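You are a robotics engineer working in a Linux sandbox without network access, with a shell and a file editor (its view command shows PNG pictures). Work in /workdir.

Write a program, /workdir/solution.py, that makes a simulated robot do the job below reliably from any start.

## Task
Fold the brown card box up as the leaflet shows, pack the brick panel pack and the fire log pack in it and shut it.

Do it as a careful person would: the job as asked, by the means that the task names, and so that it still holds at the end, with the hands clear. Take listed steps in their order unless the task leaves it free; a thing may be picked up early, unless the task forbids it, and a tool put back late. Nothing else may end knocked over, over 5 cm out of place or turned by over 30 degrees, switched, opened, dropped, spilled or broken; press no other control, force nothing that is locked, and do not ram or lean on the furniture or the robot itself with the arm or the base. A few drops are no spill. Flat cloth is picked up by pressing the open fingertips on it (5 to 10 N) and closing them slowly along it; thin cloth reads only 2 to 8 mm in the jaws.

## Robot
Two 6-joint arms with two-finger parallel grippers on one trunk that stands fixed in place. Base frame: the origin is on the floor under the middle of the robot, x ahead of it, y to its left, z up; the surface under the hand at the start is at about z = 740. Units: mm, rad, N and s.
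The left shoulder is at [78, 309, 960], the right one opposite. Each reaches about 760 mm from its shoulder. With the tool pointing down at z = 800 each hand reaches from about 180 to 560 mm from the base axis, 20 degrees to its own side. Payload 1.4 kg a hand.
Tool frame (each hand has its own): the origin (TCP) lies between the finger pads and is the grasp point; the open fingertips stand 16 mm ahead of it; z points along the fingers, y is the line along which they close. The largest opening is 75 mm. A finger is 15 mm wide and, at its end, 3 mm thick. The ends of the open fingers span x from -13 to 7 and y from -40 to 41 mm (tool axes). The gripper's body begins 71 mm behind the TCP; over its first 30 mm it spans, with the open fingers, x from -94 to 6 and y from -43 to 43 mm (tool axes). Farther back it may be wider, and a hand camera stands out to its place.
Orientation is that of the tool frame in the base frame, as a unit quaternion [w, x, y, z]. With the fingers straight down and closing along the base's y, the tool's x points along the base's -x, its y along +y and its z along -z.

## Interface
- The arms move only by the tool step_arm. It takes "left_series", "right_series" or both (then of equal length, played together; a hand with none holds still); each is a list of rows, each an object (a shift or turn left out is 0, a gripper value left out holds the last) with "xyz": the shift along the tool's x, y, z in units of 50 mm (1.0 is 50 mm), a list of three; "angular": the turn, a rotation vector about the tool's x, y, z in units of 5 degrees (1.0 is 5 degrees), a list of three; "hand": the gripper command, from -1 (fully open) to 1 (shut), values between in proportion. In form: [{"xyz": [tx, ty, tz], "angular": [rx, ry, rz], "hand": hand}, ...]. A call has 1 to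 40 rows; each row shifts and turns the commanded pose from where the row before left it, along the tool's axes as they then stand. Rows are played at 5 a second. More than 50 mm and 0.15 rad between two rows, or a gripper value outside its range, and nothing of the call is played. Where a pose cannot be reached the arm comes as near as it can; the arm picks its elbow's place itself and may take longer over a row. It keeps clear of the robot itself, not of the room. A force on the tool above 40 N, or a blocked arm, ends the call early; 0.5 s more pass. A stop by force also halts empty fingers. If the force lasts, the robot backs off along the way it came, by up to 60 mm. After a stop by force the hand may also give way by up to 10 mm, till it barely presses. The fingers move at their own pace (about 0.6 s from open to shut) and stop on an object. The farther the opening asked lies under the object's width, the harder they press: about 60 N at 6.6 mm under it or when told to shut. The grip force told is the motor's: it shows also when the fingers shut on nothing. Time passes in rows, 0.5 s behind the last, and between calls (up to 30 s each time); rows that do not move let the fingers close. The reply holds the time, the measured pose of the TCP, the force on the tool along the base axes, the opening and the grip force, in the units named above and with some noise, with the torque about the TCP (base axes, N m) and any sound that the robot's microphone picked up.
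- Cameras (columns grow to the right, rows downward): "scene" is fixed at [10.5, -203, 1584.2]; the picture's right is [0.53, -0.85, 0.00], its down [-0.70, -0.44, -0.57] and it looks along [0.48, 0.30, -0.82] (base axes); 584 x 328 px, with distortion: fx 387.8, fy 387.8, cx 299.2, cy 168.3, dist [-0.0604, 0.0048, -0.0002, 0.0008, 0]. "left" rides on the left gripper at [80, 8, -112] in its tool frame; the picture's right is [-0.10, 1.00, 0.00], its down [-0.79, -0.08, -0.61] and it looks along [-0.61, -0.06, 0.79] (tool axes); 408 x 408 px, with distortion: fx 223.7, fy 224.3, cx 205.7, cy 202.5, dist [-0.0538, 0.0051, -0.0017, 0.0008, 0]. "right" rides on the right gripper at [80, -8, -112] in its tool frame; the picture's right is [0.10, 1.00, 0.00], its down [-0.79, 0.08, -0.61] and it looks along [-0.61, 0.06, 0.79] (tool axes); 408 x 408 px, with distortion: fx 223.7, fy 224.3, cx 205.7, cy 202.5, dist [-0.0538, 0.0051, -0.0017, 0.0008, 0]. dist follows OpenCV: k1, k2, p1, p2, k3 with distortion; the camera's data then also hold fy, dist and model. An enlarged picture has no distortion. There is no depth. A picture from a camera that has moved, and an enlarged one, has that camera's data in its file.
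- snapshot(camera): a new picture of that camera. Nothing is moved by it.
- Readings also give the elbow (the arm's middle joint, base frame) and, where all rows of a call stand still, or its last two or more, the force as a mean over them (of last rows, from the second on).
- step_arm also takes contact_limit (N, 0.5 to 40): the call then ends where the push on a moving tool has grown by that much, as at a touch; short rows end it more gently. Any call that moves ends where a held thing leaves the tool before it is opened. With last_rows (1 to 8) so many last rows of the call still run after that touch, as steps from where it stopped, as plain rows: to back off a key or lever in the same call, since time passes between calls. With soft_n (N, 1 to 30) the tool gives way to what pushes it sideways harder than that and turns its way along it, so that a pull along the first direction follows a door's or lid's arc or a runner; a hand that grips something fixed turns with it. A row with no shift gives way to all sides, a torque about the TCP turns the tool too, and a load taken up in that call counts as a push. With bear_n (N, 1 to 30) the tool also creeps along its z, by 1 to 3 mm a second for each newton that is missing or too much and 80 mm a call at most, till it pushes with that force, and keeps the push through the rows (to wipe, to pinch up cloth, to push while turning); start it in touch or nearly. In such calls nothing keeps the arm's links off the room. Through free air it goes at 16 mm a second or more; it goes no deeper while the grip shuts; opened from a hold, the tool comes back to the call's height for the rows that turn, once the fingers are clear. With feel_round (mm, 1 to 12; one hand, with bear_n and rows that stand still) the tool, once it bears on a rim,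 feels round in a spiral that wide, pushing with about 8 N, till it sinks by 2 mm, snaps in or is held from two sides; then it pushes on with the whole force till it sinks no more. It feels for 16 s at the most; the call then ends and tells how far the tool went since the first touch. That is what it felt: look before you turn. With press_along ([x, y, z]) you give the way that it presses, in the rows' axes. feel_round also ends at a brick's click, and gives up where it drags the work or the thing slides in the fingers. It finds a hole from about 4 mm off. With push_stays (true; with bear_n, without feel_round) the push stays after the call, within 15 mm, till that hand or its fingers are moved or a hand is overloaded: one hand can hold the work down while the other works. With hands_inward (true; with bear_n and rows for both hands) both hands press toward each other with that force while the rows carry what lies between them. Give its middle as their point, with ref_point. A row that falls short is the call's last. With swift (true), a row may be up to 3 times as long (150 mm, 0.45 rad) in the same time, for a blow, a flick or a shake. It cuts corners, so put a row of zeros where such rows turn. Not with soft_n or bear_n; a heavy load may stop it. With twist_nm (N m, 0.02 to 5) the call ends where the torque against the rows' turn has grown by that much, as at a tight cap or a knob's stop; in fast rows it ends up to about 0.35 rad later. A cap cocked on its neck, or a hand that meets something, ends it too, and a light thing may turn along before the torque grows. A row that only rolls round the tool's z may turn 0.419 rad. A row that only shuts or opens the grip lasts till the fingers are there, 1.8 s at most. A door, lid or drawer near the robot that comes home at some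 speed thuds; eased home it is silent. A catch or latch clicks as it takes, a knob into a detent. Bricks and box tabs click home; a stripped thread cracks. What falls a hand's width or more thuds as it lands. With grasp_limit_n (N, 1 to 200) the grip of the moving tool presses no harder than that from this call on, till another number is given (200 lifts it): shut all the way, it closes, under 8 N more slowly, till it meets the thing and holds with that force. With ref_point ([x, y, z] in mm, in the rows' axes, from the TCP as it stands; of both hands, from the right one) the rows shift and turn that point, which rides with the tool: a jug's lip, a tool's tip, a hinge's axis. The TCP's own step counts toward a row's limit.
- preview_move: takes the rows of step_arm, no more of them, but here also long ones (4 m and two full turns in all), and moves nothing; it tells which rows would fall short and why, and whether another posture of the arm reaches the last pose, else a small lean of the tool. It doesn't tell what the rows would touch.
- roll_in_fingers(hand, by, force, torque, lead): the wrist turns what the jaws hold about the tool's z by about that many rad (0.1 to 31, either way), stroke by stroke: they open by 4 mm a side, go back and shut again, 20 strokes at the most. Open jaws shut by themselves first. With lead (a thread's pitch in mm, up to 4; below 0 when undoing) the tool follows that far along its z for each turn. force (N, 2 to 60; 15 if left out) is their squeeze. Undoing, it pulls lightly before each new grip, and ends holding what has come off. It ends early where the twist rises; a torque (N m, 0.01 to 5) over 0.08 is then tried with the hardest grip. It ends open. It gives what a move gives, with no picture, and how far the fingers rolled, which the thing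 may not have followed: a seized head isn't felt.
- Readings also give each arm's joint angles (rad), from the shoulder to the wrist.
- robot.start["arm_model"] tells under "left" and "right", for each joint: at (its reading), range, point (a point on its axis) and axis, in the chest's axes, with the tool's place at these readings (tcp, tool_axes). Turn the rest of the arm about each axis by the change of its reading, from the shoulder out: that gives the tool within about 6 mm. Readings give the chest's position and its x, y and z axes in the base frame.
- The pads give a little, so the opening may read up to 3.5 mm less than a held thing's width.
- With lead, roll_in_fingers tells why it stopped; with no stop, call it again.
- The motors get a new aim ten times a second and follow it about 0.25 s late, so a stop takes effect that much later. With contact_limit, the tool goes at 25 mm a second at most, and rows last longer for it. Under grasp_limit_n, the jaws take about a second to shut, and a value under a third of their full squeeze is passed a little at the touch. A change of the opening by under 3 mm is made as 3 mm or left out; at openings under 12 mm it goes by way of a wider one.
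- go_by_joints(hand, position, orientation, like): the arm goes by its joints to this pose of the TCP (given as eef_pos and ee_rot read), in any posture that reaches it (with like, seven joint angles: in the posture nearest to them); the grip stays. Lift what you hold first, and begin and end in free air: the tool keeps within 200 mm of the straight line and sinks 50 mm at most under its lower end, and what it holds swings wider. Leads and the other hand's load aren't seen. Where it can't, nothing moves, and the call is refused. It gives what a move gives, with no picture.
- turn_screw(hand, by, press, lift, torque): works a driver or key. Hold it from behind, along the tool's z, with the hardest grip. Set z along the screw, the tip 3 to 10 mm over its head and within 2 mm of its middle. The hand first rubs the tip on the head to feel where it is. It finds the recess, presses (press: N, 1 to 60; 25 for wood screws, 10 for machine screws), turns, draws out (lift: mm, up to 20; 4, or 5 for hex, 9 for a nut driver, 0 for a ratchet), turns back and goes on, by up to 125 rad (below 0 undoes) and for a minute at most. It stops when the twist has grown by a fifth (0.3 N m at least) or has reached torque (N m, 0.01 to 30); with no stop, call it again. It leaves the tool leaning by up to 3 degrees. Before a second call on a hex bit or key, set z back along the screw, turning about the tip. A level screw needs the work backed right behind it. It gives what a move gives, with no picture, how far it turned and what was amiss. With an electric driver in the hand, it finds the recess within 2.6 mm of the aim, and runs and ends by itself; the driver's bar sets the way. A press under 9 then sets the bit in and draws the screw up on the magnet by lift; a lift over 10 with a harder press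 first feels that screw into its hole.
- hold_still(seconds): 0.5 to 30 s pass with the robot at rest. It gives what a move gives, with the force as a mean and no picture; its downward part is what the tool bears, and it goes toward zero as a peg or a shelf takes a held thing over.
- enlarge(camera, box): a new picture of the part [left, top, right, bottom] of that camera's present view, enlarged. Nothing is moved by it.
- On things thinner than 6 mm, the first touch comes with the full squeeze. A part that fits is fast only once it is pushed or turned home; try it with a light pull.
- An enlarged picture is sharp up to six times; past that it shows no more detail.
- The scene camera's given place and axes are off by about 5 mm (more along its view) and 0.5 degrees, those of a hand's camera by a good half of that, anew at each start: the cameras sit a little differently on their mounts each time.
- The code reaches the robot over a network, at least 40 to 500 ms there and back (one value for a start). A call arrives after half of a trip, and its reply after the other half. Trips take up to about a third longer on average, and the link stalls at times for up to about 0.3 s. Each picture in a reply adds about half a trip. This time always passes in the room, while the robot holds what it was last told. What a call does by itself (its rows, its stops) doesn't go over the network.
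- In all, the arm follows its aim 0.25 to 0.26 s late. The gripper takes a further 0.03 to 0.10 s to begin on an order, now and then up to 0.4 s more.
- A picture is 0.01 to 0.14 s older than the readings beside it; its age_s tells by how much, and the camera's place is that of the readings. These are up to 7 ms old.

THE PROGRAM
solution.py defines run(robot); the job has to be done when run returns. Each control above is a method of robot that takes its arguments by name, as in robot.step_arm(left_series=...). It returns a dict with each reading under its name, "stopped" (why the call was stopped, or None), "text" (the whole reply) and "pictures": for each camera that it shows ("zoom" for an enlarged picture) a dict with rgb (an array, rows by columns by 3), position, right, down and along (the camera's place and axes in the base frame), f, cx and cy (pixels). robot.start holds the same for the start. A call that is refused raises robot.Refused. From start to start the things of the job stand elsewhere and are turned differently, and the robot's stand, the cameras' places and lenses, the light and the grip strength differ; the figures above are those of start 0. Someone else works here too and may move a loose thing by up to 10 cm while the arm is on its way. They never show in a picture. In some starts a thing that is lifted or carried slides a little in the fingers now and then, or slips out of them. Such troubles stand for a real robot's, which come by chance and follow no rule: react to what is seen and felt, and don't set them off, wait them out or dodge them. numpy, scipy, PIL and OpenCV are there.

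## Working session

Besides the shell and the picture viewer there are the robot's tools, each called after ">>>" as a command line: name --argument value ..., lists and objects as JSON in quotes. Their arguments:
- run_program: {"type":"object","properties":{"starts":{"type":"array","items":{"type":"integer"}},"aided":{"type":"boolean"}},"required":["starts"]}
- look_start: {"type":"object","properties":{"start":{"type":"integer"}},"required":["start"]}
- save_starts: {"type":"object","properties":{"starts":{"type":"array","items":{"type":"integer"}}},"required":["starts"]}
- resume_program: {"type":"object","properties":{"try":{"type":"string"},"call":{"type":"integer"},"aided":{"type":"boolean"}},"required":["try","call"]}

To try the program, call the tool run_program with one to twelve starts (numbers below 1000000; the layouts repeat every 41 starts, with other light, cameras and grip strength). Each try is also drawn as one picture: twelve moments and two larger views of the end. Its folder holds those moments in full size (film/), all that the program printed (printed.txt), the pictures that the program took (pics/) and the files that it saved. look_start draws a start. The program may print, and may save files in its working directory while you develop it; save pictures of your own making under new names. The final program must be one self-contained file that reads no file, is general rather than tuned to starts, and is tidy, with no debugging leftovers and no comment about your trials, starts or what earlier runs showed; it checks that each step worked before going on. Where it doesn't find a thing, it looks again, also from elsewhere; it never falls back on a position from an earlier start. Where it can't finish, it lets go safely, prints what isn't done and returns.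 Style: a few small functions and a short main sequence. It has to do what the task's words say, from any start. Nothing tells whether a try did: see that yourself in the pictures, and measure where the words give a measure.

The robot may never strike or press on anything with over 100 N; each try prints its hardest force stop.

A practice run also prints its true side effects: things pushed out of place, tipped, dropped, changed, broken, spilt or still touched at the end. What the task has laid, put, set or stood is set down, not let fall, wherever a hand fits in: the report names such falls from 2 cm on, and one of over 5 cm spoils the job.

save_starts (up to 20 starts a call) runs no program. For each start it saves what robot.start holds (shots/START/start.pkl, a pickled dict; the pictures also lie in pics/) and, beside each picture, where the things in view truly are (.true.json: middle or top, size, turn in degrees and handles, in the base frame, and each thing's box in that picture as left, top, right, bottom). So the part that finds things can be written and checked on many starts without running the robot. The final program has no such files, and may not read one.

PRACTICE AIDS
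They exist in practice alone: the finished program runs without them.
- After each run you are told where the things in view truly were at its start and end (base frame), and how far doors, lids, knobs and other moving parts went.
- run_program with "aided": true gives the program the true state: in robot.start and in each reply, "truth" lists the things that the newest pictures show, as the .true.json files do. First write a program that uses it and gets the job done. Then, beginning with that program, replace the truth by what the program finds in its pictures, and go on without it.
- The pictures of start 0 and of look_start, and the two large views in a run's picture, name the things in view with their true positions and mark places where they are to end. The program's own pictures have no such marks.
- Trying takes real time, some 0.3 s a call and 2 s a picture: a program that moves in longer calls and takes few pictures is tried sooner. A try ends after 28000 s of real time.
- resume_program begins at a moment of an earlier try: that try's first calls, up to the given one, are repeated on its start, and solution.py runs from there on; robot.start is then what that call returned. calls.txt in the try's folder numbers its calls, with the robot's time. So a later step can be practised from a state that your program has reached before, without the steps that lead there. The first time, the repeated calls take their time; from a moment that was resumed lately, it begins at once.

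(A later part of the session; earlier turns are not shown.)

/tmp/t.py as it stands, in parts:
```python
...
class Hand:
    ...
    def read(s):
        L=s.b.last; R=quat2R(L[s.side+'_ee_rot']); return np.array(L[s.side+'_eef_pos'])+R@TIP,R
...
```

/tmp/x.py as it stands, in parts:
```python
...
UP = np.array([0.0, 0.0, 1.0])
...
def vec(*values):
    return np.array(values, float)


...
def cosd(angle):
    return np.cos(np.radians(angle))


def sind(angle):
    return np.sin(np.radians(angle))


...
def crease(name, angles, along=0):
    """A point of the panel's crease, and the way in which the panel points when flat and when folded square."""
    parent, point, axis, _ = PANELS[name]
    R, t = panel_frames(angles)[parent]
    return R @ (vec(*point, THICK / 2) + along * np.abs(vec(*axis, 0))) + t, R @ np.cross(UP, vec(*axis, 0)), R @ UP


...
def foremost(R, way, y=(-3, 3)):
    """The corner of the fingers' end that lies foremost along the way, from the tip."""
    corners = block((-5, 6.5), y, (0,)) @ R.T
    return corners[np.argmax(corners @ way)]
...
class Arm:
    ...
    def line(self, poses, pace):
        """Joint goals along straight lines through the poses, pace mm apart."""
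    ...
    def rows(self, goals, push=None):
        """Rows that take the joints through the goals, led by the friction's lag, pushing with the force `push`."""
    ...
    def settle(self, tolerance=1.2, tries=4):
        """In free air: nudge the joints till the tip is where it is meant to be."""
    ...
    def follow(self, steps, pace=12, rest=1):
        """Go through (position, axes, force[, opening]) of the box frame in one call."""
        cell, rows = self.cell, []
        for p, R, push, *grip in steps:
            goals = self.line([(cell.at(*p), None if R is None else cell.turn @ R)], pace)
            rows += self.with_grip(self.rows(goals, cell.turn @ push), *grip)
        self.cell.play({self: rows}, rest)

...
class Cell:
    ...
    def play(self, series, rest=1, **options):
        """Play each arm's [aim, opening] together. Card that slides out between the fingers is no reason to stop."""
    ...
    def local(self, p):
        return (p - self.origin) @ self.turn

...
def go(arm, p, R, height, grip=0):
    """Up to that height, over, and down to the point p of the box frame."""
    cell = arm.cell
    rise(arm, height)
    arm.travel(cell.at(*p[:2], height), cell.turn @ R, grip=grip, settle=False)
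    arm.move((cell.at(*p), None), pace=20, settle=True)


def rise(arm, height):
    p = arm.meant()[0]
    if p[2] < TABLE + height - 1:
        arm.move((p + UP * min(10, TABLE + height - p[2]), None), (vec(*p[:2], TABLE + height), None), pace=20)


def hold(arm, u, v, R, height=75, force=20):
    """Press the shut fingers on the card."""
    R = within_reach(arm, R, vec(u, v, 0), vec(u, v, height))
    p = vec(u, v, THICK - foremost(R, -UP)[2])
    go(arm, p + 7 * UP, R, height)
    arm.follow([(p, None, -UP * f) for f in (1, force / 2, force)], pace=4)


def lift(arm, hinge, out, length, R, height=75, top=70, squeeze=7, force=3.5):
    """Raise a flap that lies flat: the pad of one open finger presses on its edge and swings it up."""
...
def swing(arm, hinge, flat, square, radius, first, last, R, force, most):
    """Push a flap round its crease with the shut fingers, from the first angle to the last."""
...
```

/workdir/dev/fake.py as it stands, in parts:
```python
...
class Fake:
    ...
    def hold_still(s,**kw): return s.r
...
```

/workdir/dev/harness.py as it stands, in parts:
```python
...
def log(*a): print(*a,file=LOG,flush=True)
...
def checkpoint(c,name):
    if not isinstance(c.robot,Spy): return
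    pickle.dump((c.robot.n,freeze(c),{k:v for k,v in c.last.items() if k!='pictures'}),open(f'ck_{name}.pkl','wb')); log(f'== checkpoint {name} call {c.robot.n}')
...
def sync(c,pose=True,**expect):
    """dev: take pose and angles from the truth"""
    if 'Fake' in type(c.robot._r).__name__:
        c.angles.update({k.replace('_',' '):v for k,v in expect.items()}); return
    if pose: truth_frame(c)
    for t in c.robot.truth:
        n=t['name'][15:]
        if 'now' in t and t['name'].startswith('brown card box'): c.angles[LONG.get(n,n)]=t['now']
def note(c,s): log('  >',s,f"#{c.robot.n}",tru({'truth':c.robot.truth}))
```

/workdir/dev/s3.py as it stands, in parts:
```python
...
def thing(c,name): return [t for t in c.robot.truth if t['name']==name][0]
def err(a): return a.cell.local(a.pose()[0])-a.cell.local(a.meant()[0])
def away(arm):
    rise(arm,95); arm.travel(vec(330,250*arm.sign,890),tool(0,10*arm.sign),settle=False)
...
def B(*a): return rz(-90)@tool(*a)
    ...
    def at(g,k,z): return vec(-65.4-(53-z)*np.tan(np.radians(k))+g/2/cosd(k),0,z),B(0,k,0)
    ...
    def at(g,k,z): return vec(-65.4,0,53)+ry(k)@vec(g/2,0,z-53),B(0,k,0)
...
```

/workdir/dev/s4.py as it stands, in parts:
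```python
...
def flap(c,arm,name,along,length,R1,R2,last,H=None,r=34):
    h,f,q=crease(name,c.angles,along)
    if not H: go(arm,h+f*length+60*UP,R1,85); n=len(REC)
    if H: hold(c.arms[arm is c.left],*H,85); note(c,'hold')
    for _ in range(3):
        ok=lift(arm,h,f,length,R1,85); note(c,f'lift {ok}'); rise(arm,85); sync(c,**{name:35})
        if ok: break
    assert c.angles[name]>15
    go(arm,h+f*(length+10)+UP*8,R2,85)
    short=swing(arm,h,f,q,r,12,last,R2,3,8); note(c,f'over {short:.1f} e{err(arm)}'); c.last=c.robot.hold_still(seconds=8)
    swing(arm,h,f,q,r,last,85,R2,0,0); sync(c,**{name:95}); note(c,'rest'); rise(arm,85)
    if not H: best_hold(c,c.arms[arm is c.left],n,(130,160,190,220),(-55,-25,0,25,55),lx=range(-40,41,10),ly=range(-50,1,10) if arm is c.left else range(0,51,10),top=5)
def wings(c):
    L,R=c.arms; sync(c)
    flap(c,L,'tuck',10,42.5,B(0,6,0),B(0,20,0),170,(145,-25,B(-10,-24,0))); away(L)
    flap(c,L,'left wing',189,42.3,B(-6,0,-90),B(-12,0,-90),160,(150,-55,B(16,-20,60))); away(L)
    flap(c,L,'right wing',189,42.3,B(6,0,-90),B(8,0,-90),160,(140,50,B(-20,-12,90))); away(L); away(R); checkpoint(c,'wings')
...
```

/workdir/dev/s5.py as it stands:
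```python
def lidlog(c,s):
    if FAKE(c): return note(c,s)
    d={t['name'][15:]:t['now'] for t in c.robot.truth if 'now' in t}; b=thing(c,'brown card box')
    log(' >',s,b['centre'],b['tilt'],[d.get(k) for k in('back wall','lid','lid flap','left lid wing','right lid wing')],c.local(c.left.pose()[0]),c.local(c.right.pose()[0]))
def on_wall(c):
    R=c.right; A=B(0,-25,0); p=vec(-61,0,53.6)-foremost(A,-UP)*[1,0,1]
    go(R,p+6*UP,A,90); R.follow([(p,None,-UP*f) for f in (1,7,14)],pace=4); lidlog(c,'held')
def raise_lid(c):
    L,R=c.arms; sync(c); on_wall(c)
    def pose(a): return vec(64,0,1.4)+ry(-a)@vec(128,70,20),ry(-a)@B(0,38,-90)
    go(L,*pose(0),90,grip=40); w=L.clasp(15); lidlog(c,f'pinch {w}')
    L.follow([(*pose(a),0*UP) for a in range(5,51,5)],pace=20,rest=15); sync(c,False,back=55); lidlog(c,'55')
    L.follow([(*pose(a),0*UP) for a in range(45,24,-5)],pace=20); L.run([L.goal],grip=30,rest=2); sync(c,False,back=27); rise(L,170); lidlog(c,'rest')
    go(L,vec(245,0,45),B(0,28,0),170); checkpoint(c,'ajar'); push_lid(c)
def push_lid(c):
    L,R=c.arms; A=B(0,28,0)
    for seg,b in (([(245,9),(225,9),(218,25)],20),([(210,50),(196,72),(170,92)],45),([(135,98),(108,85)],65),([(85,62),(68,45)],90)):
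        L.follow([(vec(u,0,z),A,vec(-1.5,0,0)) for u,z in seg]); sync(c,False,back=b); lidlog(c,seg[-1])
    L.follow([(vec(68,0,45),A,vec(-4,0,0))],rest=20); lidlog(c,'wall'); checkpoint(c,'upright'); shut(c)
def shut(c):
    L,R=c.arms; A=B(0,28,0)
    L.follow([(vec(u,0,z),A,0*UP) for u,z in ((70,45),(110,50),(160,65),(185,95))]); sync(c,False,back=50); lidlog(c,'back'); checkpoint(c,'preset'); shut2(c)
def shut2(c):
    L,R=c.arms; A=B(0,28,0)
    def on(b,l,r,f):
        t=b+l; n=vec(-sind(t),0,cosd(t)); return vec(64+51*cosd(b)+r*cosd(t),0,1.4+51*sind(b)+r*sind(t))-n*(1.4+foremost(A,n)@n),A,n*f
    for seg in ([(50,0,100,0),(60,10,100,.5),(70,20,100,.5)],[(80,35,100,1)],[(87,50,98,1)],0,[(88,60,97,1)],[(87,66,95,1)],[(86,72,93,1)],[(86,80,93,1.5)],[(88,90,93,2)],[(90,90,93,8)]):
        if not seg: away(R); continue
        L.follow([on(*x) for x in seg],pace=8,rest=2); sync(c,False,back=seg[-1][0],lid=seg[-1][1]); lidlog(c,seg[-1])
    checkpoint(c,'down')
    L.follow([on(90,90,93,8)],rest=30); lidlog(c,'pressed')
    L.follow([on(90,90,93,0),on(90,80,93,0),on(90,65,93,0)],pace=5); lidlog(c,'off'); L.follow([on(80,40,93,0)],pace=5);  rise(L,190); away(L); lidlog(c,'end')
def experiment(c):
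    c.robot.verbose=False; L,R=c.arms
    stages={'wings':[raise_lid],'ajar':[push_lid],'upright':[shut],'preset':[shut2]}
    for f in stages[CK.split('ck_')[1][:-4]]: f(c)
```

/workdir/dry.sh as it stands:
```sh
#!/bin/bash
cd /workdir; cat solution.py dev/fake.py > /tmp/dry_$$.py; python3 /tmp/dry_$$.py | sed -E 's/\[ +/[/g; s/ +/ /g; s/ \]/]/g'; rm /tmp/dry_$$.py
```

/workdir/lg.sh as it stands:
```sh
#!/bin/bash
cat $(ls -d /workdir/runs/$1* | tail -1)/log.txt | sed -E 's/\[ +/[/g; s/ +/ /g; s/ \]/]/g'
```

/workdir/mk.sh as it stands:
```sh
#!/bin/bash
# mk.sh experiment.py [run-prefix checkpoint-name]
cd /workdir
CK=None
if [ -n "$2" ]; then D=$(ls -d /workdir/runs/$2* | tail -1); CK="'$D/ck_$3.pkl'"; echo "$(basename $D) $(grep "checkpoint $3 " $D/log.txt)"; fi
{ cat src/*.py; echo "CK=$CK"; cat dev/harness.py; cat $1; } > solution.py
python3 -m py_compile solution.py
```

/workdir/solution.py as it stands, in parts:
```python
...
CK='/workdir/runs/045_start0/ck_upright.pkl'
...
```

```bash
cd /workdir && ./lg.sh
```

```text
 > back [380.0, -55.0, 741.0] 0 [44.5, 0.8, 95.0, 89.7, 102.1] [185.4 2.8 91.8] [-61.1 1.2 51.]
== checkpoint preset call 404
 > (70, 20, 100, 0.5) [380.0, -55.0, 742.0] 0 [78.9, 3.9, 95.0, 89.7, 102.1] [87.2 2.1 147.9] [-61.1 1.2 51.]
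 > (80, 35, 100, 1) [380.0, -55.0, 742.0] 0 [90.5, 16.9, 95.0, 89.7, 102.1] [36.8 0.9 142.6] [-61.1 1.2 51.]
 > (87, 50, 98, 1) [380.0, -55.0, 742.0] 0 [90.5, 42.4, 95.0, 89.7, 102.1] [5.1 3.1 117.7] [-61.1 1.2 51.]
 > (88, 60, 97, 1) [382.0, -82.0, 741.0] 0 [90.5, 43.4, 95.0, 89.7, 102.1] [-13.4 -0.7 107.3] [-195.7 47.3 152.5]
 > (87, 66, 95, 1) [383.0, -83.0, 741.0] 0 [90.5, 46.9, 95.0, 89.7, 102.1] [-17.6 -0.8 103.1] [-195.7 47.2 153.1]
 > (86, 72, 93, 1) [383.0, -84.0, 741.0] 0 [90.5, 52.6, 95.0, 89.7, 102.1] [-19.6 -2.3 95.1] [-195.8 47.8 152.6]
 > (86, 80, 93, 1.5) [383.0, -84.0, 741.0] 0 [90.5, 63.7, 95.0, 89.7, 102.1] [-23.9 -2.3 82.3] [-195.8 47.8 152.6]
 > (88, 90, 93, 2) [383.0, -84.0, 741.0] 0 [90.5, 68.2, 95.1, 89.7, 102.1] [-25.7 -1.7 76.3] [-195.8 47.8 152.6]
 > (90, 90, 93, 8) [383.0, -84.0, 741.0] 0 [90.5, 68.2, 95.1, 89.7, 102.1] [-25.1 -1.8 73.9] [-196.3 47.7 152.7]
== checkpoint down call 415
 > pressed [383.0, -84.0, 741.0] 0 [90.5, 68.2, 95.1, 89.7, 102.1] [-25.4 -1.9 74.5] [-196.3 48.3 152.5]
 > off [379.0, -92.0, 741.0] 0 [86.3, 57.6, 95.0, 89.7, 102.1] [-19.4 0.9 92.9] [-196.4 48.9 152.1]
 > end [381.0, -115.0, 742.0] 0 [None, 39.0, 95.0, 89.7, None] [305.8 47.7 150.6] [-196.9 49. 152.4]
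```

```bash
cd /workdir && python3 - <<'EOF'
s=open('dev/s5.py').read()
s=s.replace("""    R=c.right; A=B(0,-25,0); p=vec(-61,0,53.6)-foremost(A,-UP)*[1,0,1]
    go(R,p+6*UP,A,90); R.follow([(p,None,-UP*f) for f in (1,7,14)],pace=4); lidlog(c,'held')""",
"""    R=c.right; A=B(0,-27,0); p=vec(-60.5,0,53.6)-foremost(A,-UP,(-5.5,5.5))*[1,0,1]
    go(R,p+6*UP,A,75,grip=5); R.follow([(p,None,-UP*f) for f in (1,5,10)],pace=4); lidlog(c,f'held {c.last["right_gripper_width"]}')""")
a=s.index("    for seg in ([(50,0,100,0)"); b=s.index("def experiment")
s=s[:a]+'''    on_wall(c)
    for seg in ([(50,0,95,0),(62,5,95,.5),(75,12,92,.5)],[(85,28,88,1)],[(90,45,84,1.5)],[(90,58,82,1.5)],[(90,64,80,2)],[(90,70,80,2)],[(90,76,80,2.5)],0,[(90,83,80,2.5)],[(90,90,80,3)],[(90,90,80,8)]):
        if not seg: away(R); lidlog(c,'left'); continue
        L.follow([on(*x) for x in seg],pace=8,rest=2); sync(c,False,back=seg[-1][0],lid=seg[-1][1]); lidlog(c,seg[-1])
    checkpoint(c,'down')
    L.follow([on(90,90,80,8)],rest=30); lidlog(c,'pressed')
    L.follow([on(90,90,80,0),on(90,80,80,0),on(90,65,80,0)],pace=5); lidlog(c,'off'); c.last=c.robot.hold_still(seconds=10); lidlog(c,'end')
'''+s[b:]
open('dev/s5.py','w').write(s)
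EOF
./mk.sh "dev/s3.py dev/s4.py dev/s5.py" 046 preset; ./dry.sh
```

```text
046_start0 == checkpoint preset call 404
 > held 5.0 {}
 > (75, 12, 92, 0.5) {}
 > (85, 28, 88, 1) {'left-lid': 7, 'left-tuck': 6}
 > (90, 45, 84, 1.5) {'left-lid': 5}
 > (90, 58, 82, 1.5) {}
 > (90, 64, 80, 2) {}
 > (90, 70, 80, 2) {}
 > (90, 76, 80, 2.5) {}
 > left {}
 > (90, 83, 80, 2.5) {}
 > (90, 90, 80, 3) {}
 > (90, 90, 80, 8) {}
== checkpoint down call 420
 > pressed {}
 > off {}
 > end {}
```

>>> resume_program --try "046_start0" --call 404 --aided true

```text
start 0: the program ran to its end; ended at 929 s after 23 calls; force stops 0; side effects: order box lid is still touched; picture: runs/047_start0/film.png
truly, at the start (base frame, mm): brown card box middle [400.0, 26.0, 741.0], turned -66.0 degrees; brick panel pack middle [437.0, -188.0, 748.0], turned -82.0 degrees; brown card box inside top [402.0, 27.0, 743.0], turned -66.0 degrees; fire log pack middle [567.0, -209.0, 748.0], turned -74.0 degrees; brass tie rod middle [555.0, -309.0, 836.0], turned 90.0 degrees; brown card box right front ear middle [359.0, -103.0, 741.0], turned to -0.0 degrees (shut 90.0, open 0.0); brown card box right side middle [441.0, -67.0, 741.0], turned to -0.0 degrees (shut 90.0, open 0.0); stair tread middle [532.0, -420.0, 773.0], turned 96.0 degrees; brown card box inner wall middle [265.0, -32.0, 741.0], turned to -0.0 degrees (shut 90.0, open 0.0); brown card box wall top middle [292.0, -21.0, 741.0], turned to -0.0 degrees (shut 90.0, open 0.0); stair tread middle [653.0, -307.0, 773.0], turned 84.0 degrees; brown card box front wall middle [318.0, -10.0, 741.0], turned to -0.0 degrees (shut 90.0, open 0.0); brown card box right back ear middle [523.0, -31.0, 741.0], turned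 to 0.0 degrees (shut 90.0, open 0.0); brown card box left back ear middle [441.0, 156.0, 741.0], turned to 0.0 degrees (shut 90.0, open 0.0); brown card box left lid wing middle [526.0, 181.0, 741.0], turned to 0.0 degrees (shut 90.0, open 0.0); brown card box back wall middle [483.0, 62.0, 741.0], turned to -0.0 degrees (shut 90.0, open 0.0)
truly, at the end (base frame, mm): brown card box middle [382.0, -63.0, 742.0], turned 0.0 degrees; brick panel pack middle [343.0, -398.0, 748.0], turned 180.0 degrees; fire log pack middle [567.0, -209.0, 748.0], turned -74.0 degrees; brown card box lid middle [382.0, -48.0, 817.0], turned to 70.6 degrees (shut 90.0, open 0.0); brown card box lid flap middle [381.0, -106.0, 821.0], turned to 101.9 degrees (shut 90.0, open 0.0); brown card box left lid wing middle [309.0, -58.0, 801.0], turned to 89.7 degrees (shut 90.0, open 0.0); brown card box wall top middle [381.0, -124.0, 793.0], turned to 89.6 degrees (shut 90.0, open 0.0); brown card box back wall middle [382.0, 3.0, 767.0], turned to 84.8 degrees (shut 90.0, open 0.0); brown card box inner wall middle [381.0, -120.0, 767.0], turned to 89.6 degrees (shut 90.0, open 0.0); brown card box left back ear middle [334.0, -2.0, 767.0], turned to 89.3 degrees (shut 90.0, open 0.0); brown card box front wall middle [381.0, -127.0, 767.0], turned to 89.4 degrees (shut 90.0, open 0.0); brown card box left side middle [305.0, -63.0, 767.0], turned to 89.7 degrees (shut 90.0, open 0.0); brown card box right side middle [458.0, -63.0, 767.0], turned to 89.7 degrees (shut 90.0, open 0.0); brown card box left front ear middle [334.0, -124.0, 767.0], turned to 89.6 degrees (shut 90.0, open 0.0); stair tread middle [532.0, -420.0, 773.0], turned 96.0 degrees; stair tread middle [596.0, -418.0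, 773.0], turned 95.0 degrees
truly, parts that move: brown card box right front ear turns from 90 (shut) to 0 (open) degrees: -0 at the start, -0 to -0 on the way, -0 at the end; brown card box right side turns from 90 (shut) to 0 (open) degrees: -0 at the start, -0 to 89.7 on the way, 89.7 at the end; brown card box inner wall turns from 90 (shut) to 0 (open) degrees: -0 at the start, -0 to 89.6 on the way, 89.6 at the end; brown card box wall top turns from 90 (shut) to 0 (open) degrees: -0 at the start, -0 to 89.6 on the way, 89.6 at the end; brown card box front wall turns from 90 (shut) to 0 (open) degrees: -0 at the start, -0 to 90.3 on the way, 89.4 at the end; brown card box right back ear turns from 90 (shut) to 0 (open) degrees: 0 at the start, 0 to 90.1 on the way, 89.3 at the end; brown card box left back ear turns from 90 (shut) to 0 (open) degrees: 0 at the start, 0 to 90.1 on the way, 89.3 at the end; brown card box left lid wing turns from 90 (shut) to 0 (open) degrees: 0 at the start, 0 to 89.7 on the way, 89.7 at the end
```

```bash
cd /workdir && ./lg.sh
```

```text
 > held 5.6 [380.0, -55.0, 741.0] 0 [44.4, 0.8, 95.0, 89.7, 102.1] [186.2 1.3 93.2] [-59.2 1.5 53.4]
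 > (75, 12, 92, 0.5) [380.0, -55.0, 742.0] 0 [78.7, 3.8, 95.0, 89.7, 102.1] [87.3 0.9 142.1] [-59.2 1.5 53.4]
 > (85, 28, 88, 1) [380.0, -55.0, 742.0] 0 [90.5, 15.5, 95.0, 89.7, 102.1] [40.7 2.7 134.2] [-59.2 1.5 53.4]
 > (90, 45, 84, 1.5) [380.0, -55.0, 743.0] 1 [90.5, 40.8, 95.0, 89.7, 102.1] [12.8 3.4 111.3] [-59.2 1.5 53.4]
 > (90, 58, 82, 1.5) [380.0, -55.0, 742.0] 0 [90.5, 55.2, 95.0, 89.7, 102.1] [2.1 2.9 96.] [-58.9 1.6 53.6]
 > (90, 64, 80, 2) [380.0, -55.0, 741.0] 0 [90.5, 57.0, 95.0, 89.7, 102.1] [0.6 3.4 93.3] [-59.2 1.5 53.4]
 > (90, 70, 80, 2) [380.0, -55.0, 741.0] 0 [90.5, 57.4, 95.0, 89.7, 102.1] [0.3 3. 92.2] [-59.2 1.5 53.4]
 > (90, 76, 80, 2.5) [380.0, -55.0, 741.0] 0 [90.5, 57.6, 95.0, 89.7, 102.1] [-0.3 3.7 91.4] [-59.3 1.5 53.4]
 > left [382.0, -60.0, 741.0] 0 [90.5, 74.0, 102.0, 89.7, 102.1] [-11.4 1.3 73.8] [-195.5 45.3 157.2]
 > (90, 83, 80, 2.5) [382.0, -60.0, 741.0] 0 [90.5, 81.8, 102.0, 89.7, 102.1] [-14. 1.1 65.] [-195.5 45.9 156.7]
 > (90, 90, 80, 3) [382.0, -60.0, 741.0] 0 [89.6, 91.2, 101.8, 89.7, 102.1] [-14. 1.5 53.5] [-195.6 45.9 156.7]
 > (90, 90, 80, 8) [381.0, -58.0, 741.0] 0 [89.7, 94.1, 102.4, 89.7, 102.1] [-11.5 1.6 49.] [-195.7 46.6 156.3]
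== checkpoint down call 424
 > pressed [381.0, -58.0, 741.0] 0 [89.8, 94.2, 103.1, 89.7, 102.1] [-11.5 1.6 49.] [-196.2 46.7 156.6]
 > off [382.0, -63.0, 741.0] 0 [85.0, 71.7, 101.9, 89.7, 102.1] [-9.1 -0.1 85.1] [-196.2 46.7 156.6]
 > end [382.0, -63.0, 742.0] 0 [84.8, 70.6, 101.9, 89.7, 102.1] [-8.5 -0.2 87.3] [-196.3 47.2 156.5]
```

```bash
cd /workdir && python3 - <<'EOF'
s=open('dev/s4.py').read()
s=s.replace("B(0,20,0),170,","B(0,20,0),100,").replace(",160,(",",158,(").replace("swing(arm,h,f,q,r,last,85,R2,0,0); sync(c,**{name:95})","swing(arm,h,f,q,r,last,0.52*last,R2,0,0); sync(c,**{name:0.6*last})")
open('dev/s4.py','w').write(s)
s=open('dev/s5.py').read()
a=s.index("def on_wall(c)")
s=s[:a]+'''def on_wall(c):
    R=c.right; A=B(0,-45,0); p=vec(-60.5,0,53.6)-foremost(A,-UP)*[1,0,1]
    go(R,p+6*UP,A,75); R.follow([(p,None,-UP*f) for f in (1,5,10)],pace=4); lidlog(c,'held')
def raise_lid(c):
    L,R=c.arms; sync(c); on_wall(c); A=B(0,28,0)
    go(L,vec(275,0,9),A,90)
    for seg,b in (([(250,9),(236,14),(225,35)],20),([(210,55),(196,74),(170,94)],45),([(135,98),(108,85)],65),([(85,62),(68,45)],90)):
        L.follow([(vec(u,0,z),A,vec(-1,0,0)) for u,z in seg]); sync(c,False,back=b); lidlog(c,seg[-1])
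    L.follow([(vec(68,0,45),A,vec(-3.5,0,0))],rest=25); lidlog(c,'wall')
    L.follow([(vec(u,0,z),A,0*UP) for u,z in ((70,45),(110,50),(160,65),(185,85))]); sync(c,False,back=50); lidlog(c,'back'); checkpoint(c,'preset'); over(c)
def on(b,l,r,f,k=33,g=68):
    t=b+l; n=vec(-sind(t),0,cosd(t)); A=B(0,k,0); ahead=vec(-cosd(k),0,sind(k))
    p=vec(64+51*cosd(b)+r*cosd(t),0,1.4+51*sind(b)+r*sind(t))-n*1.4
    return p-ahead*(g/2+(3 if ahead@n>0 else 0)),A,n*f,g
def over(c):
    L,R=c.arms
    L.follow([(vec(215,0,70),B(0,33,0),0*UP,68)])
    for seg in ([(45,0,92,0),(62,3,90,.5),(78,8,85,.5)],[(88,22,76,1)],[(90,42,68,1.5)],[(90,55,63,1.5)],0,[(90,64,60,1.5)]):
        if not seg: R.follow([(vec(-66,0,58),None,0*UP),(vec(-100,0,66),None,0*UP),(vec(-100,0,105),B(0,-38,0),0*UP)]); lidlog(c,'left'); continue
        L.follow([on(*x) for x in seg],pace=8,rest=2); sync(c,False,back=seg[-1][0],lid=seg[-1][1]); lidlog(c,seg[-1])
    checkpoint(c,'over'); tuck_in(c)
def tuck_in(c):
    L,R=c.arms; A=B(0,-38,0)
    def face(t,f,F,d=27,off=0):
        n=vec(-sind(t+f),0,cosd(t+f)); p=vec(66+118*cosd(t)+d*cosd(t+f),0,52.2+118*sind(t)+d*sind(t+f))
        return p-n*(1.4+off+foremost(A,n)@n),A,n*F
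    R.follow([face(154,58,0,off=12)]); R.settle()
    for (t,f,F),back in (((154,62,0.5),0),((154,78,1.5),0.5),((154,92,2.5),1.5),((155,105,3.5),2.5),((161,104,3.5),2.5)):
        p,Rl,push,g=on(90,t-90,60,1.5,33-(t-154)*0.8); p=p+vec(0,0,0)
        c.play({R:R.rows(R.line([(c.at(*face(t,f,F)[0]),None)],4),c.turn@face(t,f,F)[2]),L:L.rows(L.line([(c.at(*p),c.turn@Rl)],4),c.turn@(push+vec(-back,0,0)))},rest=2)
        sync(c,False,lid=t-90,tuck=f); lidlog(c,(t,f,err(L),err(R)))
    L.follow([on(90,77,60,3,23)],pace=4,rest=2); sync(c,False,lid=77); lidlog(c,'77')
    R.follow([(vec(-70,0,64),None,0*UP),(vec(-100,0,70),None,0*UP)],pace=6); lidlog(c,'off'); away(R)
    for f in (3,6,10): L.follow([on(90,90,62,f,15)],pace=4,rest=2); sync(c,False,lid=90); lidlog(c,f)
    L.follow([on(90,90,62,10,15)],rest=30); lidlog(c,'pressed'); checkpoint(c,'down')
    L.follow([on(90,90,62,0,15),(vec(45,0,80),None,0*UP),(vec(80,0,160),None,0*UP)],pace=5); lidlog(c,'off'); c.last=c.robot.hold_still(seconds=10); lidlog(c,'end')
def experiment(c):
    c.robot.verbose=False; L,R=c.arms
    stages={'front':[wings,raise_lid],'wings':[raise_lid],'preset':[over],'over':[tuck_in]}
    for f in stages[CK.split('ck_')[1][:-4]]: f(c)
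'''
open('dev/s5.py','w').write(s)
EOF
./mk.sh "dev/s3.py dev/s4.py dev/s5.py" 043 front; ./dry.sh | grep -v seat
```

```text
043_start0 == checkpoint front call 285
 > hold {}
 > lift True {}
 > over 0.7 e[0.7 -0. 0.3] {}
 > rest {}
 > hold {}
 > lift True {}
 > over 0.4 e[-0.3 0.5 0.2] {}
 > rest {}
 > hold {}
 > lift True {}
 > over 0.4 e[1.2 -0.4 0.3] {'left-J6': 8}
 > rest {}
== checkpoint wings call 354
 > held {}
 > (225, 35) {}
 > (170, 94) {'left-tuck': 0}
 > (108, 85) {'left-tuck': 0, 'left-right wing': 2}
 > (68, 45) {'left-lid': 0, 'left-right wing': 0, 'left-tuck': 0}
 > wall {'left-lid': 2}
 > back {'left-lid': 4}
== checkpoint preset call 369
 > (78, 8, 85, 0.5) {'left-tuck': 2}
 > (88, 22, 76, 1) {'left-tuck': 1, 'left-lid': 5}
 > (90, 42, 68, 1.5) {'left-right wing': 9}
 > (90, 55, 63, 1.5) {}
 > left {}
 > (90, 64, 60, 1.5) {}
== checkpoint over call 376
 > (154, 62, array([0.8, -0.5, 0.3]), array([-0.7, -0.2, 0.4])) {}
 > (154, 78, array([1.1, -0.7, 0.1]), array([-0.7, -0.2, 0.4])) {}
 > (154, 92, array([1.1, -0.7, 0.1]), array([-0.7, -0.2, 0.4])) {}
 > (155, 105, array([0.5, -1. , 0.4]), array([-0.7, -0.2, 0.4])) {}
 > (161, 104, array([0.5, -1. , 0.4]), array([0.8, 0.7, 0.1])) {}
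 > 77 {}
 > off {}
 > 3 {}
 > 6 {}
 > 10 {}
 > pressed {}
== checkpoint down call 390
 > off {}
 > end {}
```

>>> resume_program --try "043_start0" --call 285 --aided true

```text
start 0: the program ran to its end; ended at 920 s after 140 calls; force stops 0; side effects: none; picture: runs/048_start0/film.png
truly, at the start (base frame, mm): brown card box middle [400.0, 26.0, 741.0], turned -66.0 degrees; brick panel pack middle [437.0, -188.0, 748.0], turned -82.0 degrees; brown card box inside top [402.0, 27.0, 743.0], turned -66.0 degrees; fire log pack middle [567.0, -209.0, 748.0], turned -74.0 degrees; brass tie rod middle [555.0, -309.0, 836.0], turned 90.0 degrees; brown card box right front ear middle [359.0, -103.0, 741.0], turned to -0.0 degrees (shut 90.0, open 0.0); brown card box right side middle [441.0, -67.0, 741.0], turned to -0.0 degrees (shut 90.0, open 0.0); stair tread middle [532.0, -420.0, 773.0], turned 96.0 degrees; brown card box inner wall middle [265.0, -32.0, 741.0], turned to -0.0 degrees (shut 90.0, open 0.0); brown card box wall top middle [292.0, -21.0, 741.0], turned to -0.0 degrees (shut 90.0, open 0.0); stair tread middle [653.0, -307.0, 773.0], turned 84.0 degrees; brown card box front wall middle [318.0, -10.0, 741.0], turned to -0.0 degrees (shut 90.0, open 0.0); brown card box right back ear middle [523.0, -31.0, 741.0], turned to 0.0 degrees (shut 90.0, open 0.0); brown card box left back ear middle [441.0, 156.0, 741.0], turned to 0.0 degrees (shut 90.0, open 0.0); brown card box left lid wing middle [526.0, 181.0, 741.0], turned to 0.0 degrees (shut 90.0, open 0.0); brown card box back wall middle [483.0, 62.0, 741.0], turned to -0.0 degrees (shut 90.0, open 0.0)
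truly, at the end (base frame, mm): brown card box middle [392.0, -48.0, 742.0], turned 6.0 degrees; brick panel pack middle [343.0, -398.0, 748.0], turned 180.0 degrees; brown card box inside top [392.0, -46.0, 743.0], turned 6.0 degrees; fire log pack middle [567.0, -209.0, 748.0], turned -74.0 degrees; brown card box left back ear middle [337.0, 11.0, 768.0], turned to 83.1 degrees (shut 90.0, open 0.0); brown card box right back ear middle [433.0, 20.0, 768.0], turned to 84.8 degrees (shut 90.0, open 0.0); brown card box back wall middle [382.0, 42.0, 742.0], turned to -0.3 degrees (shut 90.0, open 0.0); brown card box right lid wing middle [443.0, 129.0, 776.0], turned to 95.2 degrees (shut 90.0, open 0.0); brown card box left lid wing middle [300.0, 113.0, 776.0], turned to 85.0 degrees (shut 90.0, open 0.0); brown card box lid middle [373.0, 124.0, 757.0], turned to 15.5 degrees (shut 90.0, open 0.0); brown card box right side middle [468.0, -39.0, 767.0], turned to 89.2 degrees (shut 90.0, open 0.0); brown card box left side middle [315.0, -56.0, 767.0], turned to 89.2 degrees (shut 90.0, open 0.0); brown card box wall top middle [398.0, -108.0, 793.0], turned to 89.0 degrees (shut 90.0, open 0.0); brown card box lid flap middle [366.0, 190.0, 791.0], turned to 47.4 degrees (shut 90.0, open 0.0); brown card box inner wall middle [398.0, -105.0, 767.0], turned to 90.2 degrees (shut 90.0, open 0.0); brown card box front wall middle [399.0, -112.0, 767.0], turned to 89.4 degrees (shut 90.0, open 0.0)
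truly, parts that move: brown card box right front ear turns from 90 (shut) to 0 (open) degrees: -0 at the start, -0 to -0 on the way, -0 at the end; brown card box right side turns from 90 (shut) to 0 (open) degrees: -0 at the start, -0 to 89.2 on the way, 89.2 at the end; brown card box inner wall turns from 90 (shut) to 0 (open) degrees: -0 at the start, -0 to 99.7 on the way, 90.2 at the end; brown card box wall top turns from 90 (shut) to 0 (open) degrees: -0 at the start, -0 to 89 on the way, 89 at the end; brown card box front wall turns from 90 (shut) to 0 (open) degrees: -0 at the start, -0 to 89.7 on the way, 89.4 at the end; brown card box right back ear turns from 90 (shut) to 0 (open) degrees: 0 at the start, 0 to 84.9 on the way, 84.8 at the end; brown card box left back ear turns from 90 (shut) to 0 (open) degrees: 0 at the start, 0 to 83.2 on the way, 83.1 at the end; brown card box left lid wing turns from 90 (shut) to 0 (open) degrees: 0 at the start, 0 to 161.8 on the way, 85 at the end
```

```bash
cd /workdir && ./lg.sh | sed 's/FW=89 IW=90 LB=83 LF=90 LS=89//; s/array//g'
```

```text
 > hold #291 box(381,-56,742;89) FW=89 IW=90 LB=83 LS=89 RB=85 RS=89 WT=89
 seat [-2.7 -2.6 1.5] end r 43.9 a 62
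 > lift True #298 box(381,-57,742;89) FW=89 IW=90 LB=83 LS=89 RB=85 RS=89 TF=56 WT=89
 > over 0.8 e[1. -0.8 -1.1] #304 box(381,-57,742;89) FW=89 IW=90 LB=83 LS=89 RB=85 RS=89 TF=96 WT=89
 > rest #306 box(381,-57,742;89) FW=89 IW=90 LB=83 LS=89 RB=85 RS=89 TF=59 WT=89
 > hold #314 box(381,-57,742;89) FW=89 IW=90 LB=83 LS=89 RB=85 RS=89 TF=57 WT=89
 seat [2. -1.1 1.7] end r 41.7 a 52
 > lift True #323 box(379,-56,742;88) FW=89 IW=90 LB=83 LS=89 LW=49 RB=85 RS=89 TF=56 WT=89
 > over -0.2 e[1.8 6. -2.6] #330 box(379,-56,742;88) FW=89 IW=90 LB=83 LS=89 LW=160 RB=85 RS=89 TF=56 WT=89
 > rest #332 box(379,-56,742;88) FW=89 IW=90 LB=83 LS=89 LW=96 RB=85 RS=89 TF=56 WT=89
 > hold #341 box(379,-56,742;88) IW=90 LB=83 LF=90 LS=89 LW=86 RB=85 RS=89 TF=56 WT=89
 seat [-2.6 4.8 -1.4] end r 45.4 a 146
 > lift False #352 box(383,-53,742;91) IW=90 LB=83 LF=90 LS=89 LW=85 RB=85 RS=89 TF=56 WT=89
 seat [-1.8 4. -0.9] end r 44.3 a 143
 > lift False #361 box(387,-50,742;94) IW=90 LB=83 LF=90 LS=89 LW=85 RB=85 RS=89 RW=1 TF=56 WT=89
 seat [0.1 3.2 -0.9] end r 38.5 a 69
 > lift True #372 box(392,-46,742;96) IW=90 LB=83 LF=90 LS=89 LW=85 RB=85 RS=89 RW=62 TF=56 WT=89
 > over -2.5 e[1.6 -1.1 -3.1] #380 box(392,-46,742;96) IW=90 LB=83 LF=90 LS=89 LW=85 RB=85 RS=89 RW=158 TF=56 WT=89
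 > rest #382 box(392,-46,742;96) IW=90 LB=83 LF=90 LS=89 LW=85 RB=85 RS=89 RW=95 TF=56 WT=89
== checkpoint wings call 387
 > held [392.0, -46.0, 742.0] 0 [-0.0, 0.0, 56.4, 85.0, None] [302.6 29.1 151.8] [-61.5 0.8 51.4]
 > (225, 35) [392.0, -46.0, 741.0] 0 [None, 4.7, 76.7, 85.0, 95.2] [234.4 0.8 31.1] [-61. 0.9 51.9]
 > (170, 94) [392.0, -46.0, 741.0] 0 [None, 48.2, 109.4, 85.0, 95.2] [182. -0.8 95.9] [-61.1 1.2 51.2]
 > (108, 85) [392.0, -47.0, 742.0] 0 [-0.0, 21.0, None, 85.0, 95.2] [107.3 0.7 86.2] [-61.4 1. 51.2]
 > (68, 45) [392.0, -47.0, 742.0] 0 [-0.0, 21.0, None, 85.0, 95.2] [64.7 1.2 47.6] [-61.2 1.1 51.5]
 > wall [392.0, -47.0, 742.0] 0 [-0.0, 21.0, None, 85.0, 95.2] [52.1 -3.3 55.6] [-61.2 1.1 51.5]
 > back [392.0, -47.0, 742.0] 0 [-0.0, 21.0, 61.9, 85.0, 95.2] [184.1 -2.1 85.6] [-61. 0.9 51.6]
== checkpoint preset call 401
 > (78, 8, 85, 0.5) [392.0, -47.0, 742.0] 0 [-0.0, 15.4, None, 85.0, 95.2] [112.1 2. 116.9] [-60.8 0.9 51.9]
 > (88, 22, 76, 1) [392.0, -47.0, 742.0] 0 [-0.0, 15.4, None, 85.0, 95.2] [70. 2.2 105.7] [-60.8 1.1 51.5]
 > (90, 42, 68, 1.5) [392.0, -47.0, 742.0] 0 [-0.0, 15.4, None, 85.0, 95.2] [49.7 3.2 82.7] [-60.8 1.1 51.5]
 > (90, 55, 63, 1.5) [392.0, -47.0, 742.0] 0 [-0.0, 15.4, None, 85.0, 95.2] [45.4 4.7 67.7] [-60.8 1.1 51.5]
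 > left [392.0, -48.0, 742.0] 0 [-0.3, 15.5, None, 85.0, 95.2] [45.8 5.2 66.1] [-100.8 -0.6 107.2]
 > (90, 64, 60, 1.5) [392.0, -48.0, 742.0] 0 [-0.3, 15.5, None, 85.0, 95.2] [42.9 4.1 58.3] [-100.5 -0.2 106.9]
== checkpoint over call 408
 > (154, 62, ([3. , 3.8, -2.6]), ([-0.4, -1.2, -0.5])) [392.0, -48.0, 742.0] 0 [-0.3, 15.5, None, 85.0, 95.2] [42.2 3.8 58.8] [-63.1 -1.1 88.8]
 > (154, 78, ([0. , 3.1, -1.7]), ([1.8, 0.1, -0.4])) [392.0, -48.0, 742.0] 0 [-0.3, 15.5, None, 85.0, 95.2] [39.2 3.1 59.8] [-56.5 0.1 83.6]
 > (154, 92, ([-3.1, 2.4, -0.2]), ([2.6, 1.7, -3.3])) [392.0, -48.0, 742.0] 0 [-0.3, 15.5, None, 85.0, 95.2] [36.1 2.4 61.2] [-51. 1.7 77.1]
 > (155, 105, ([-7.5, -0.1, 3.9]), ([6.1, 1.4, -0.4])) [392.0, -48.0, 742.0] 0 [-0.3, 15.5, None, 85.0, 95.2] [31.5 -0.1 64.8] [-42.9 1.4 75.7]
 > (161, 104, ([-10.3, 0.2, 5.6]), ([10. , -0.1, 6.7])) [392.0, -48.0, 742.0] 0 [-0.3, 15.5, None, 85.0, 95.2] [27.6 0.2 63.2] [-41.5 -0.1 70.7]
 > 77 [392.0, -48.0, 742.0] 0 [-0.3, 15.5, None, 85.0, 95.2] [40.5 3.5 48.] [-41.5 -0.1 70.7]
 > off [392.0, -48.0, 742.0] 0 [-0.3, 15.5, None, 85.0, 95.2] [40.5 2.9 47.5] [-96.2 1. 72.8]
 > 3 [392.0, -48.0, 742.0] 0 [-0.3, 15.5, None, 85.0, 95.2] [41.7 2.6 37.1] [-195.9 82.8 152.5]
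 > 6 [392.0, -48.0, 742.0] 0 [-0.3, 15.5, None, 85.0, 95.2] [46.4 3. 29.6] [-195.9 83.5 152.1]
 > 10 [392.0, -48.0, 742.0] 0 [-0.3, 15.5, None, 85.0, 95.2] [57.1 7.8 16.5] [-195.9 83.5 152.1]
 > pressed [392.0, -48.0, 742.0] 0 [-0.3, 15.5, None, 85.0, 95.2] [57.7 8.4 16.1] [-196.4 84.1 152.5]
== checkpoint down call 423
 > off [392.0, -48.0, 742.0] 0 [-0.3, 15.5, 47.4, 85.0, 95.2] [79.9 0.7 157.9] [-196.4 84.8 152.1]
 > end [392.0, -48.0, 742.0] 0 [-0.3, 15.5, 47.4, 85.0, 95.2] [79.7 -0.4 159.9] [-197.2 85.2 152.2]
```

```bash
cd /workdir && cat > dev/s6.py <<'EOF'
def experiment(c):
    L,R=c.arms; sync(c); c.robot.verbose=False
    hold(R,140,40,B(-20,-12,90),85); note(c,f'hold {err(R)}')
    h,f,q=crease('right wing',c.angles,189)
    f0=c.robot.step_arm
    def sa(**kw):
        r=f0(**kw); c.last=r; b=thing(c,'brown card box'); p,A=L.pose(); A=c.turn.T@A
        log('  ',c.robot.n,b['centre'],b['yaw'],[t['now'] for t in c.robot.truth if t['name'].endswith('right lid wing')],'L',c.local(p),'tilt',np.degrees(np.arcsin(A[2,1])).round(1),'R',err(R)); return r
    c.robot.step_arm=sa
    ok=lift(L,h,f,42.3,B(6,0,-90),85); note(c,f'lift {ok}'); rise(L,85)
EOF
./mk.sh "dev/s3.py dev/s4.py dev/s5.py dev/s6.py" 043 front
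```

```text
043_start0 == checkpoint front call 285
```

>>> resume_program --try "043_start0" --call 285 --aided true

```text
start 0: the program ran to its end; ended at 642 s after 17 calls; force stops 0; side effects: order box lid is still touched; picture: runs/049_start0/film.png
truly, at the start (base frame, mm): brown card box middle [400.0, 26.0, 741.0], turned -66.0 degrees; brick panel pack middle [437.0, -188.0, 748.0], turned -82.0 degrees; brown card box inside top [402.0, 27.0, 743.0], turned -66.0 degrees; fire log pack middle [567.0, -209.0, 748.0], turned -74.0 degrees; brass tie rod middle [555.0, -309.0, 836.0], turned 90.0 degrees; brown card box right front ear middle [359.0, -103.0, 741.0], turned to -0.0 degrees (shut 90.0, open 0.0); brown card box right side middle [441.0, -67.0, 741.0], turned to -0.0 degrees (shut 90.0, open 0.0); stair tread middle [532.0, -420.0, 773.0], turned 96.0 degrees; brown card box inner wall middle [265.0, -32.0, 741.0], turned to -0.0 degrees (shut 90.0, open 0.0); brown card box wall top middle [292.0, -21.0, 741.0], turned to -0.0 degrees (shut 90.0, open 0.0); stair tread middle [653.0, -307.0, 773.0], turned 84.0 degrees; brown card box front wall middle [318.0, -10.0, 741.0], turned to -0.0 degrees (shut 90.0, open 0.0); brown card box right back ear middle [523.0, -31.0, 741.0], turned to 0.0 degrees (shut 90.0, open 0.0); brown card box left back ear middle [441.0, 156.0, 741.0], turned to 0.0 degrees (shut 90.0, open 0.0); brown card box left lid wing middle [526.0, 181.0, 741.0], turned to 0.0 degrees (shut 90.0, open 0.0); brown card box back wall middle [483.0, 62.0, 741.0], turned to -0.0 degrees (shut 90.0, open 0.0)
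truly, at the end (base frame, mm): brown card box middle [383.0, -54.0, 742.0], turned 1.0 degrees; brick panel pack middle [343.0, -398.0, 748.0], turned 180.0 degrees; brown card box inside top [383.0, -52.0, 743.0], turned 1.0 degrees; fire log pack middle [567.0, -209.0, 748.0], turned -74.0 degrees; brown card box lid middle [380.0, 120.0, 741.0], turned to 0.1 degrees (shut 90.0, open 0.0); brown card box left lid wing middle [289.0, 121.0, 742.0], turned to 0.2 degrees (shut 90.0, open 0.0); brown card box back wall middle [382.0, 36.0, 741.0], turned to -0.0 degrees (shut 90.0, open 0.0); brown card box left back ear middle [334.0, 9.0, 767.0], turned to 83.2 degrees (shut 90.0, open 0.0); brown card box right lid wing middle [471.0, 125.0, 742.0], turned to -0.0 degrees (shut 90.0, open 0.0); brown card box right back ear middle [431.0, 10.0, 767.0], turned to 84.9 degrees (shut 90.0, open 0.0); brown card box lid flap middle [379.0, 200.0, 742.0], turned to 0.0 degrees (shut 90.0, open 0.0); brown card box left side middle [307.0, -56.0, 767.0], turned to 89.1 degrees (shut 90.0, open 0.0); brown card box right side middle [460.0, -53.0, 767.0], turned to 89.1 degrees (shut 90.0, open 0.0); brown card box inner wall middle [384.0, -111.0, 767.0], turned to 90.2 degrees (shut 90.0, open 0.0); brown card box wall top middle [385.0, -115.0, 793.0], turned to 89.0 degrees (shut 90.0, open 0.0); brown card box front wall middle [385.0, -118.0, 767.0], turned to 89.4 degrees (shut 90.0, open 0.0)
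truly, parts that move: brown card box right front ear turns from 90 (shut) to 0 (open) degrees: -0 at the start, -0 to -0 on the way, -0 at the end; brown card box right side turns from 90 (shut) to 0 (open) degrees: -0 at the start, -0 to 89.2 on the way, 89.1 at the end; brown card box inner wall turns from 90 (shut) to 0 (open) degrees: -0 at the start, -0 to 90.2 on the way, 90.2 at the end; brown card box wall top turns from 90 (shut) to 0 (open) degrees: -0 at the start, -0 to 89 on the way, 89 at the end; brown card box front wall turns from 90 (shut) to 0 (open) degrees: -0 at the start, -0 to 89.4 on the way, 89.4 at the end; brown card box right back ear turns from 90 (shut) to 0 (open) degrees: 0 at the start, 0 to 84.9 on the way, 84.9 at the end; brown card box left back ear turns from 90 (shut) to 0 (open) degrees: 0 at the start, 0 to 83.2 on the way, 83.2 at the end; brown card box left lid wing turns from 90 (shut) to 0 (open) degrees: 0 at the start, 0 to 0.2 on the way, 0.2 at the end
```

```bash
cd /workdir && ./lg.sh | sed 's/FW=89 IW=90 LB=83 LF=90 LS=89//; s/array//g'
```

```text
 > hold [-5.4 6.3 -6.4] #290 box(381,-56,742;89) FW=89 IW=90 LB=83 LS=89 RB=85 RS=89 WT=89
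 291 [381.0, -56.0, 742.0] -1.0 [0.1] L [194.7 -101.7 88.1] tilt -6.0 R [-5.9 6. -6.7]
 292 [381.0, -56.0, 742.0] -1.0 [0.1] L [194.4 -102.2 9.1] tilt -5.7 R [-6.3 6.2 -6.8]
 293 [381.0, -56.0, 742.0] -1.0 [0.1] L [192.3 -102.7 9.] tilt -5.4 R [-6.3 6.2 -6.8]
 294 [381.0, -56.0, 742.0] -1.0 [0.1] L [195. -97. 6.8] tilt -6.5 R [-5.9 6. -6.6]
 295 [381.0, -56.0, 742.0] -1.0 [0.1] L [192.2 -102.9 10.2] tilt -5.4 R [-5.9 6. -6.6]
 296 [381.0, -56.0, 742.0] -1.0 [0.1] L [194.1 -98.6 5.3] tilt -6.1 R [-5.6 6.5 -6.5]
 297 [381.0, -56.0, 742.0] -1.0 [0.1] L [193.5 -99.3 0.5] tilt -6.0 R [-5.6 6.5 -6.5]
 298 [381.0, -56.0, 742.0] -1.0 [0.1] L [192.9 -92. 3.1] tilt -6.6 R [-5.6 6.5 -6.5]
 299 [381.0, -56.0, 742.0] -1.0 [0.0] L [193.7 -92.7 0.8] tilt -6.5 R [-5.6 6.5 -6.5]
 300 [381.0, -56.0, 742.0] -1.0 [-0.0] L [191.6 -90.8 0.4] tilt -6.8 R [-5.8 6.2 -6.3]
 301 [383.0, -54.0, 742.0] 1.0 [-0.0] L [202.2 -16.8 25.] tilt -17.1 R [-6.2 8.6 -6.8]
 seat [-2.4 3.6 -0.1] end r 42.9 a 145
 > lift False #301 box(383,-54,742;91) FW=89 IW=90 LB=83 LS=89 RB=85 RS=89 WT=89
 302 [383.0, -54.0, 742.0] 1.0 [-0.0] L [194.1 -66.3 82.4] tilt -6.1 R [-6.2 8.6 -6.8]
```

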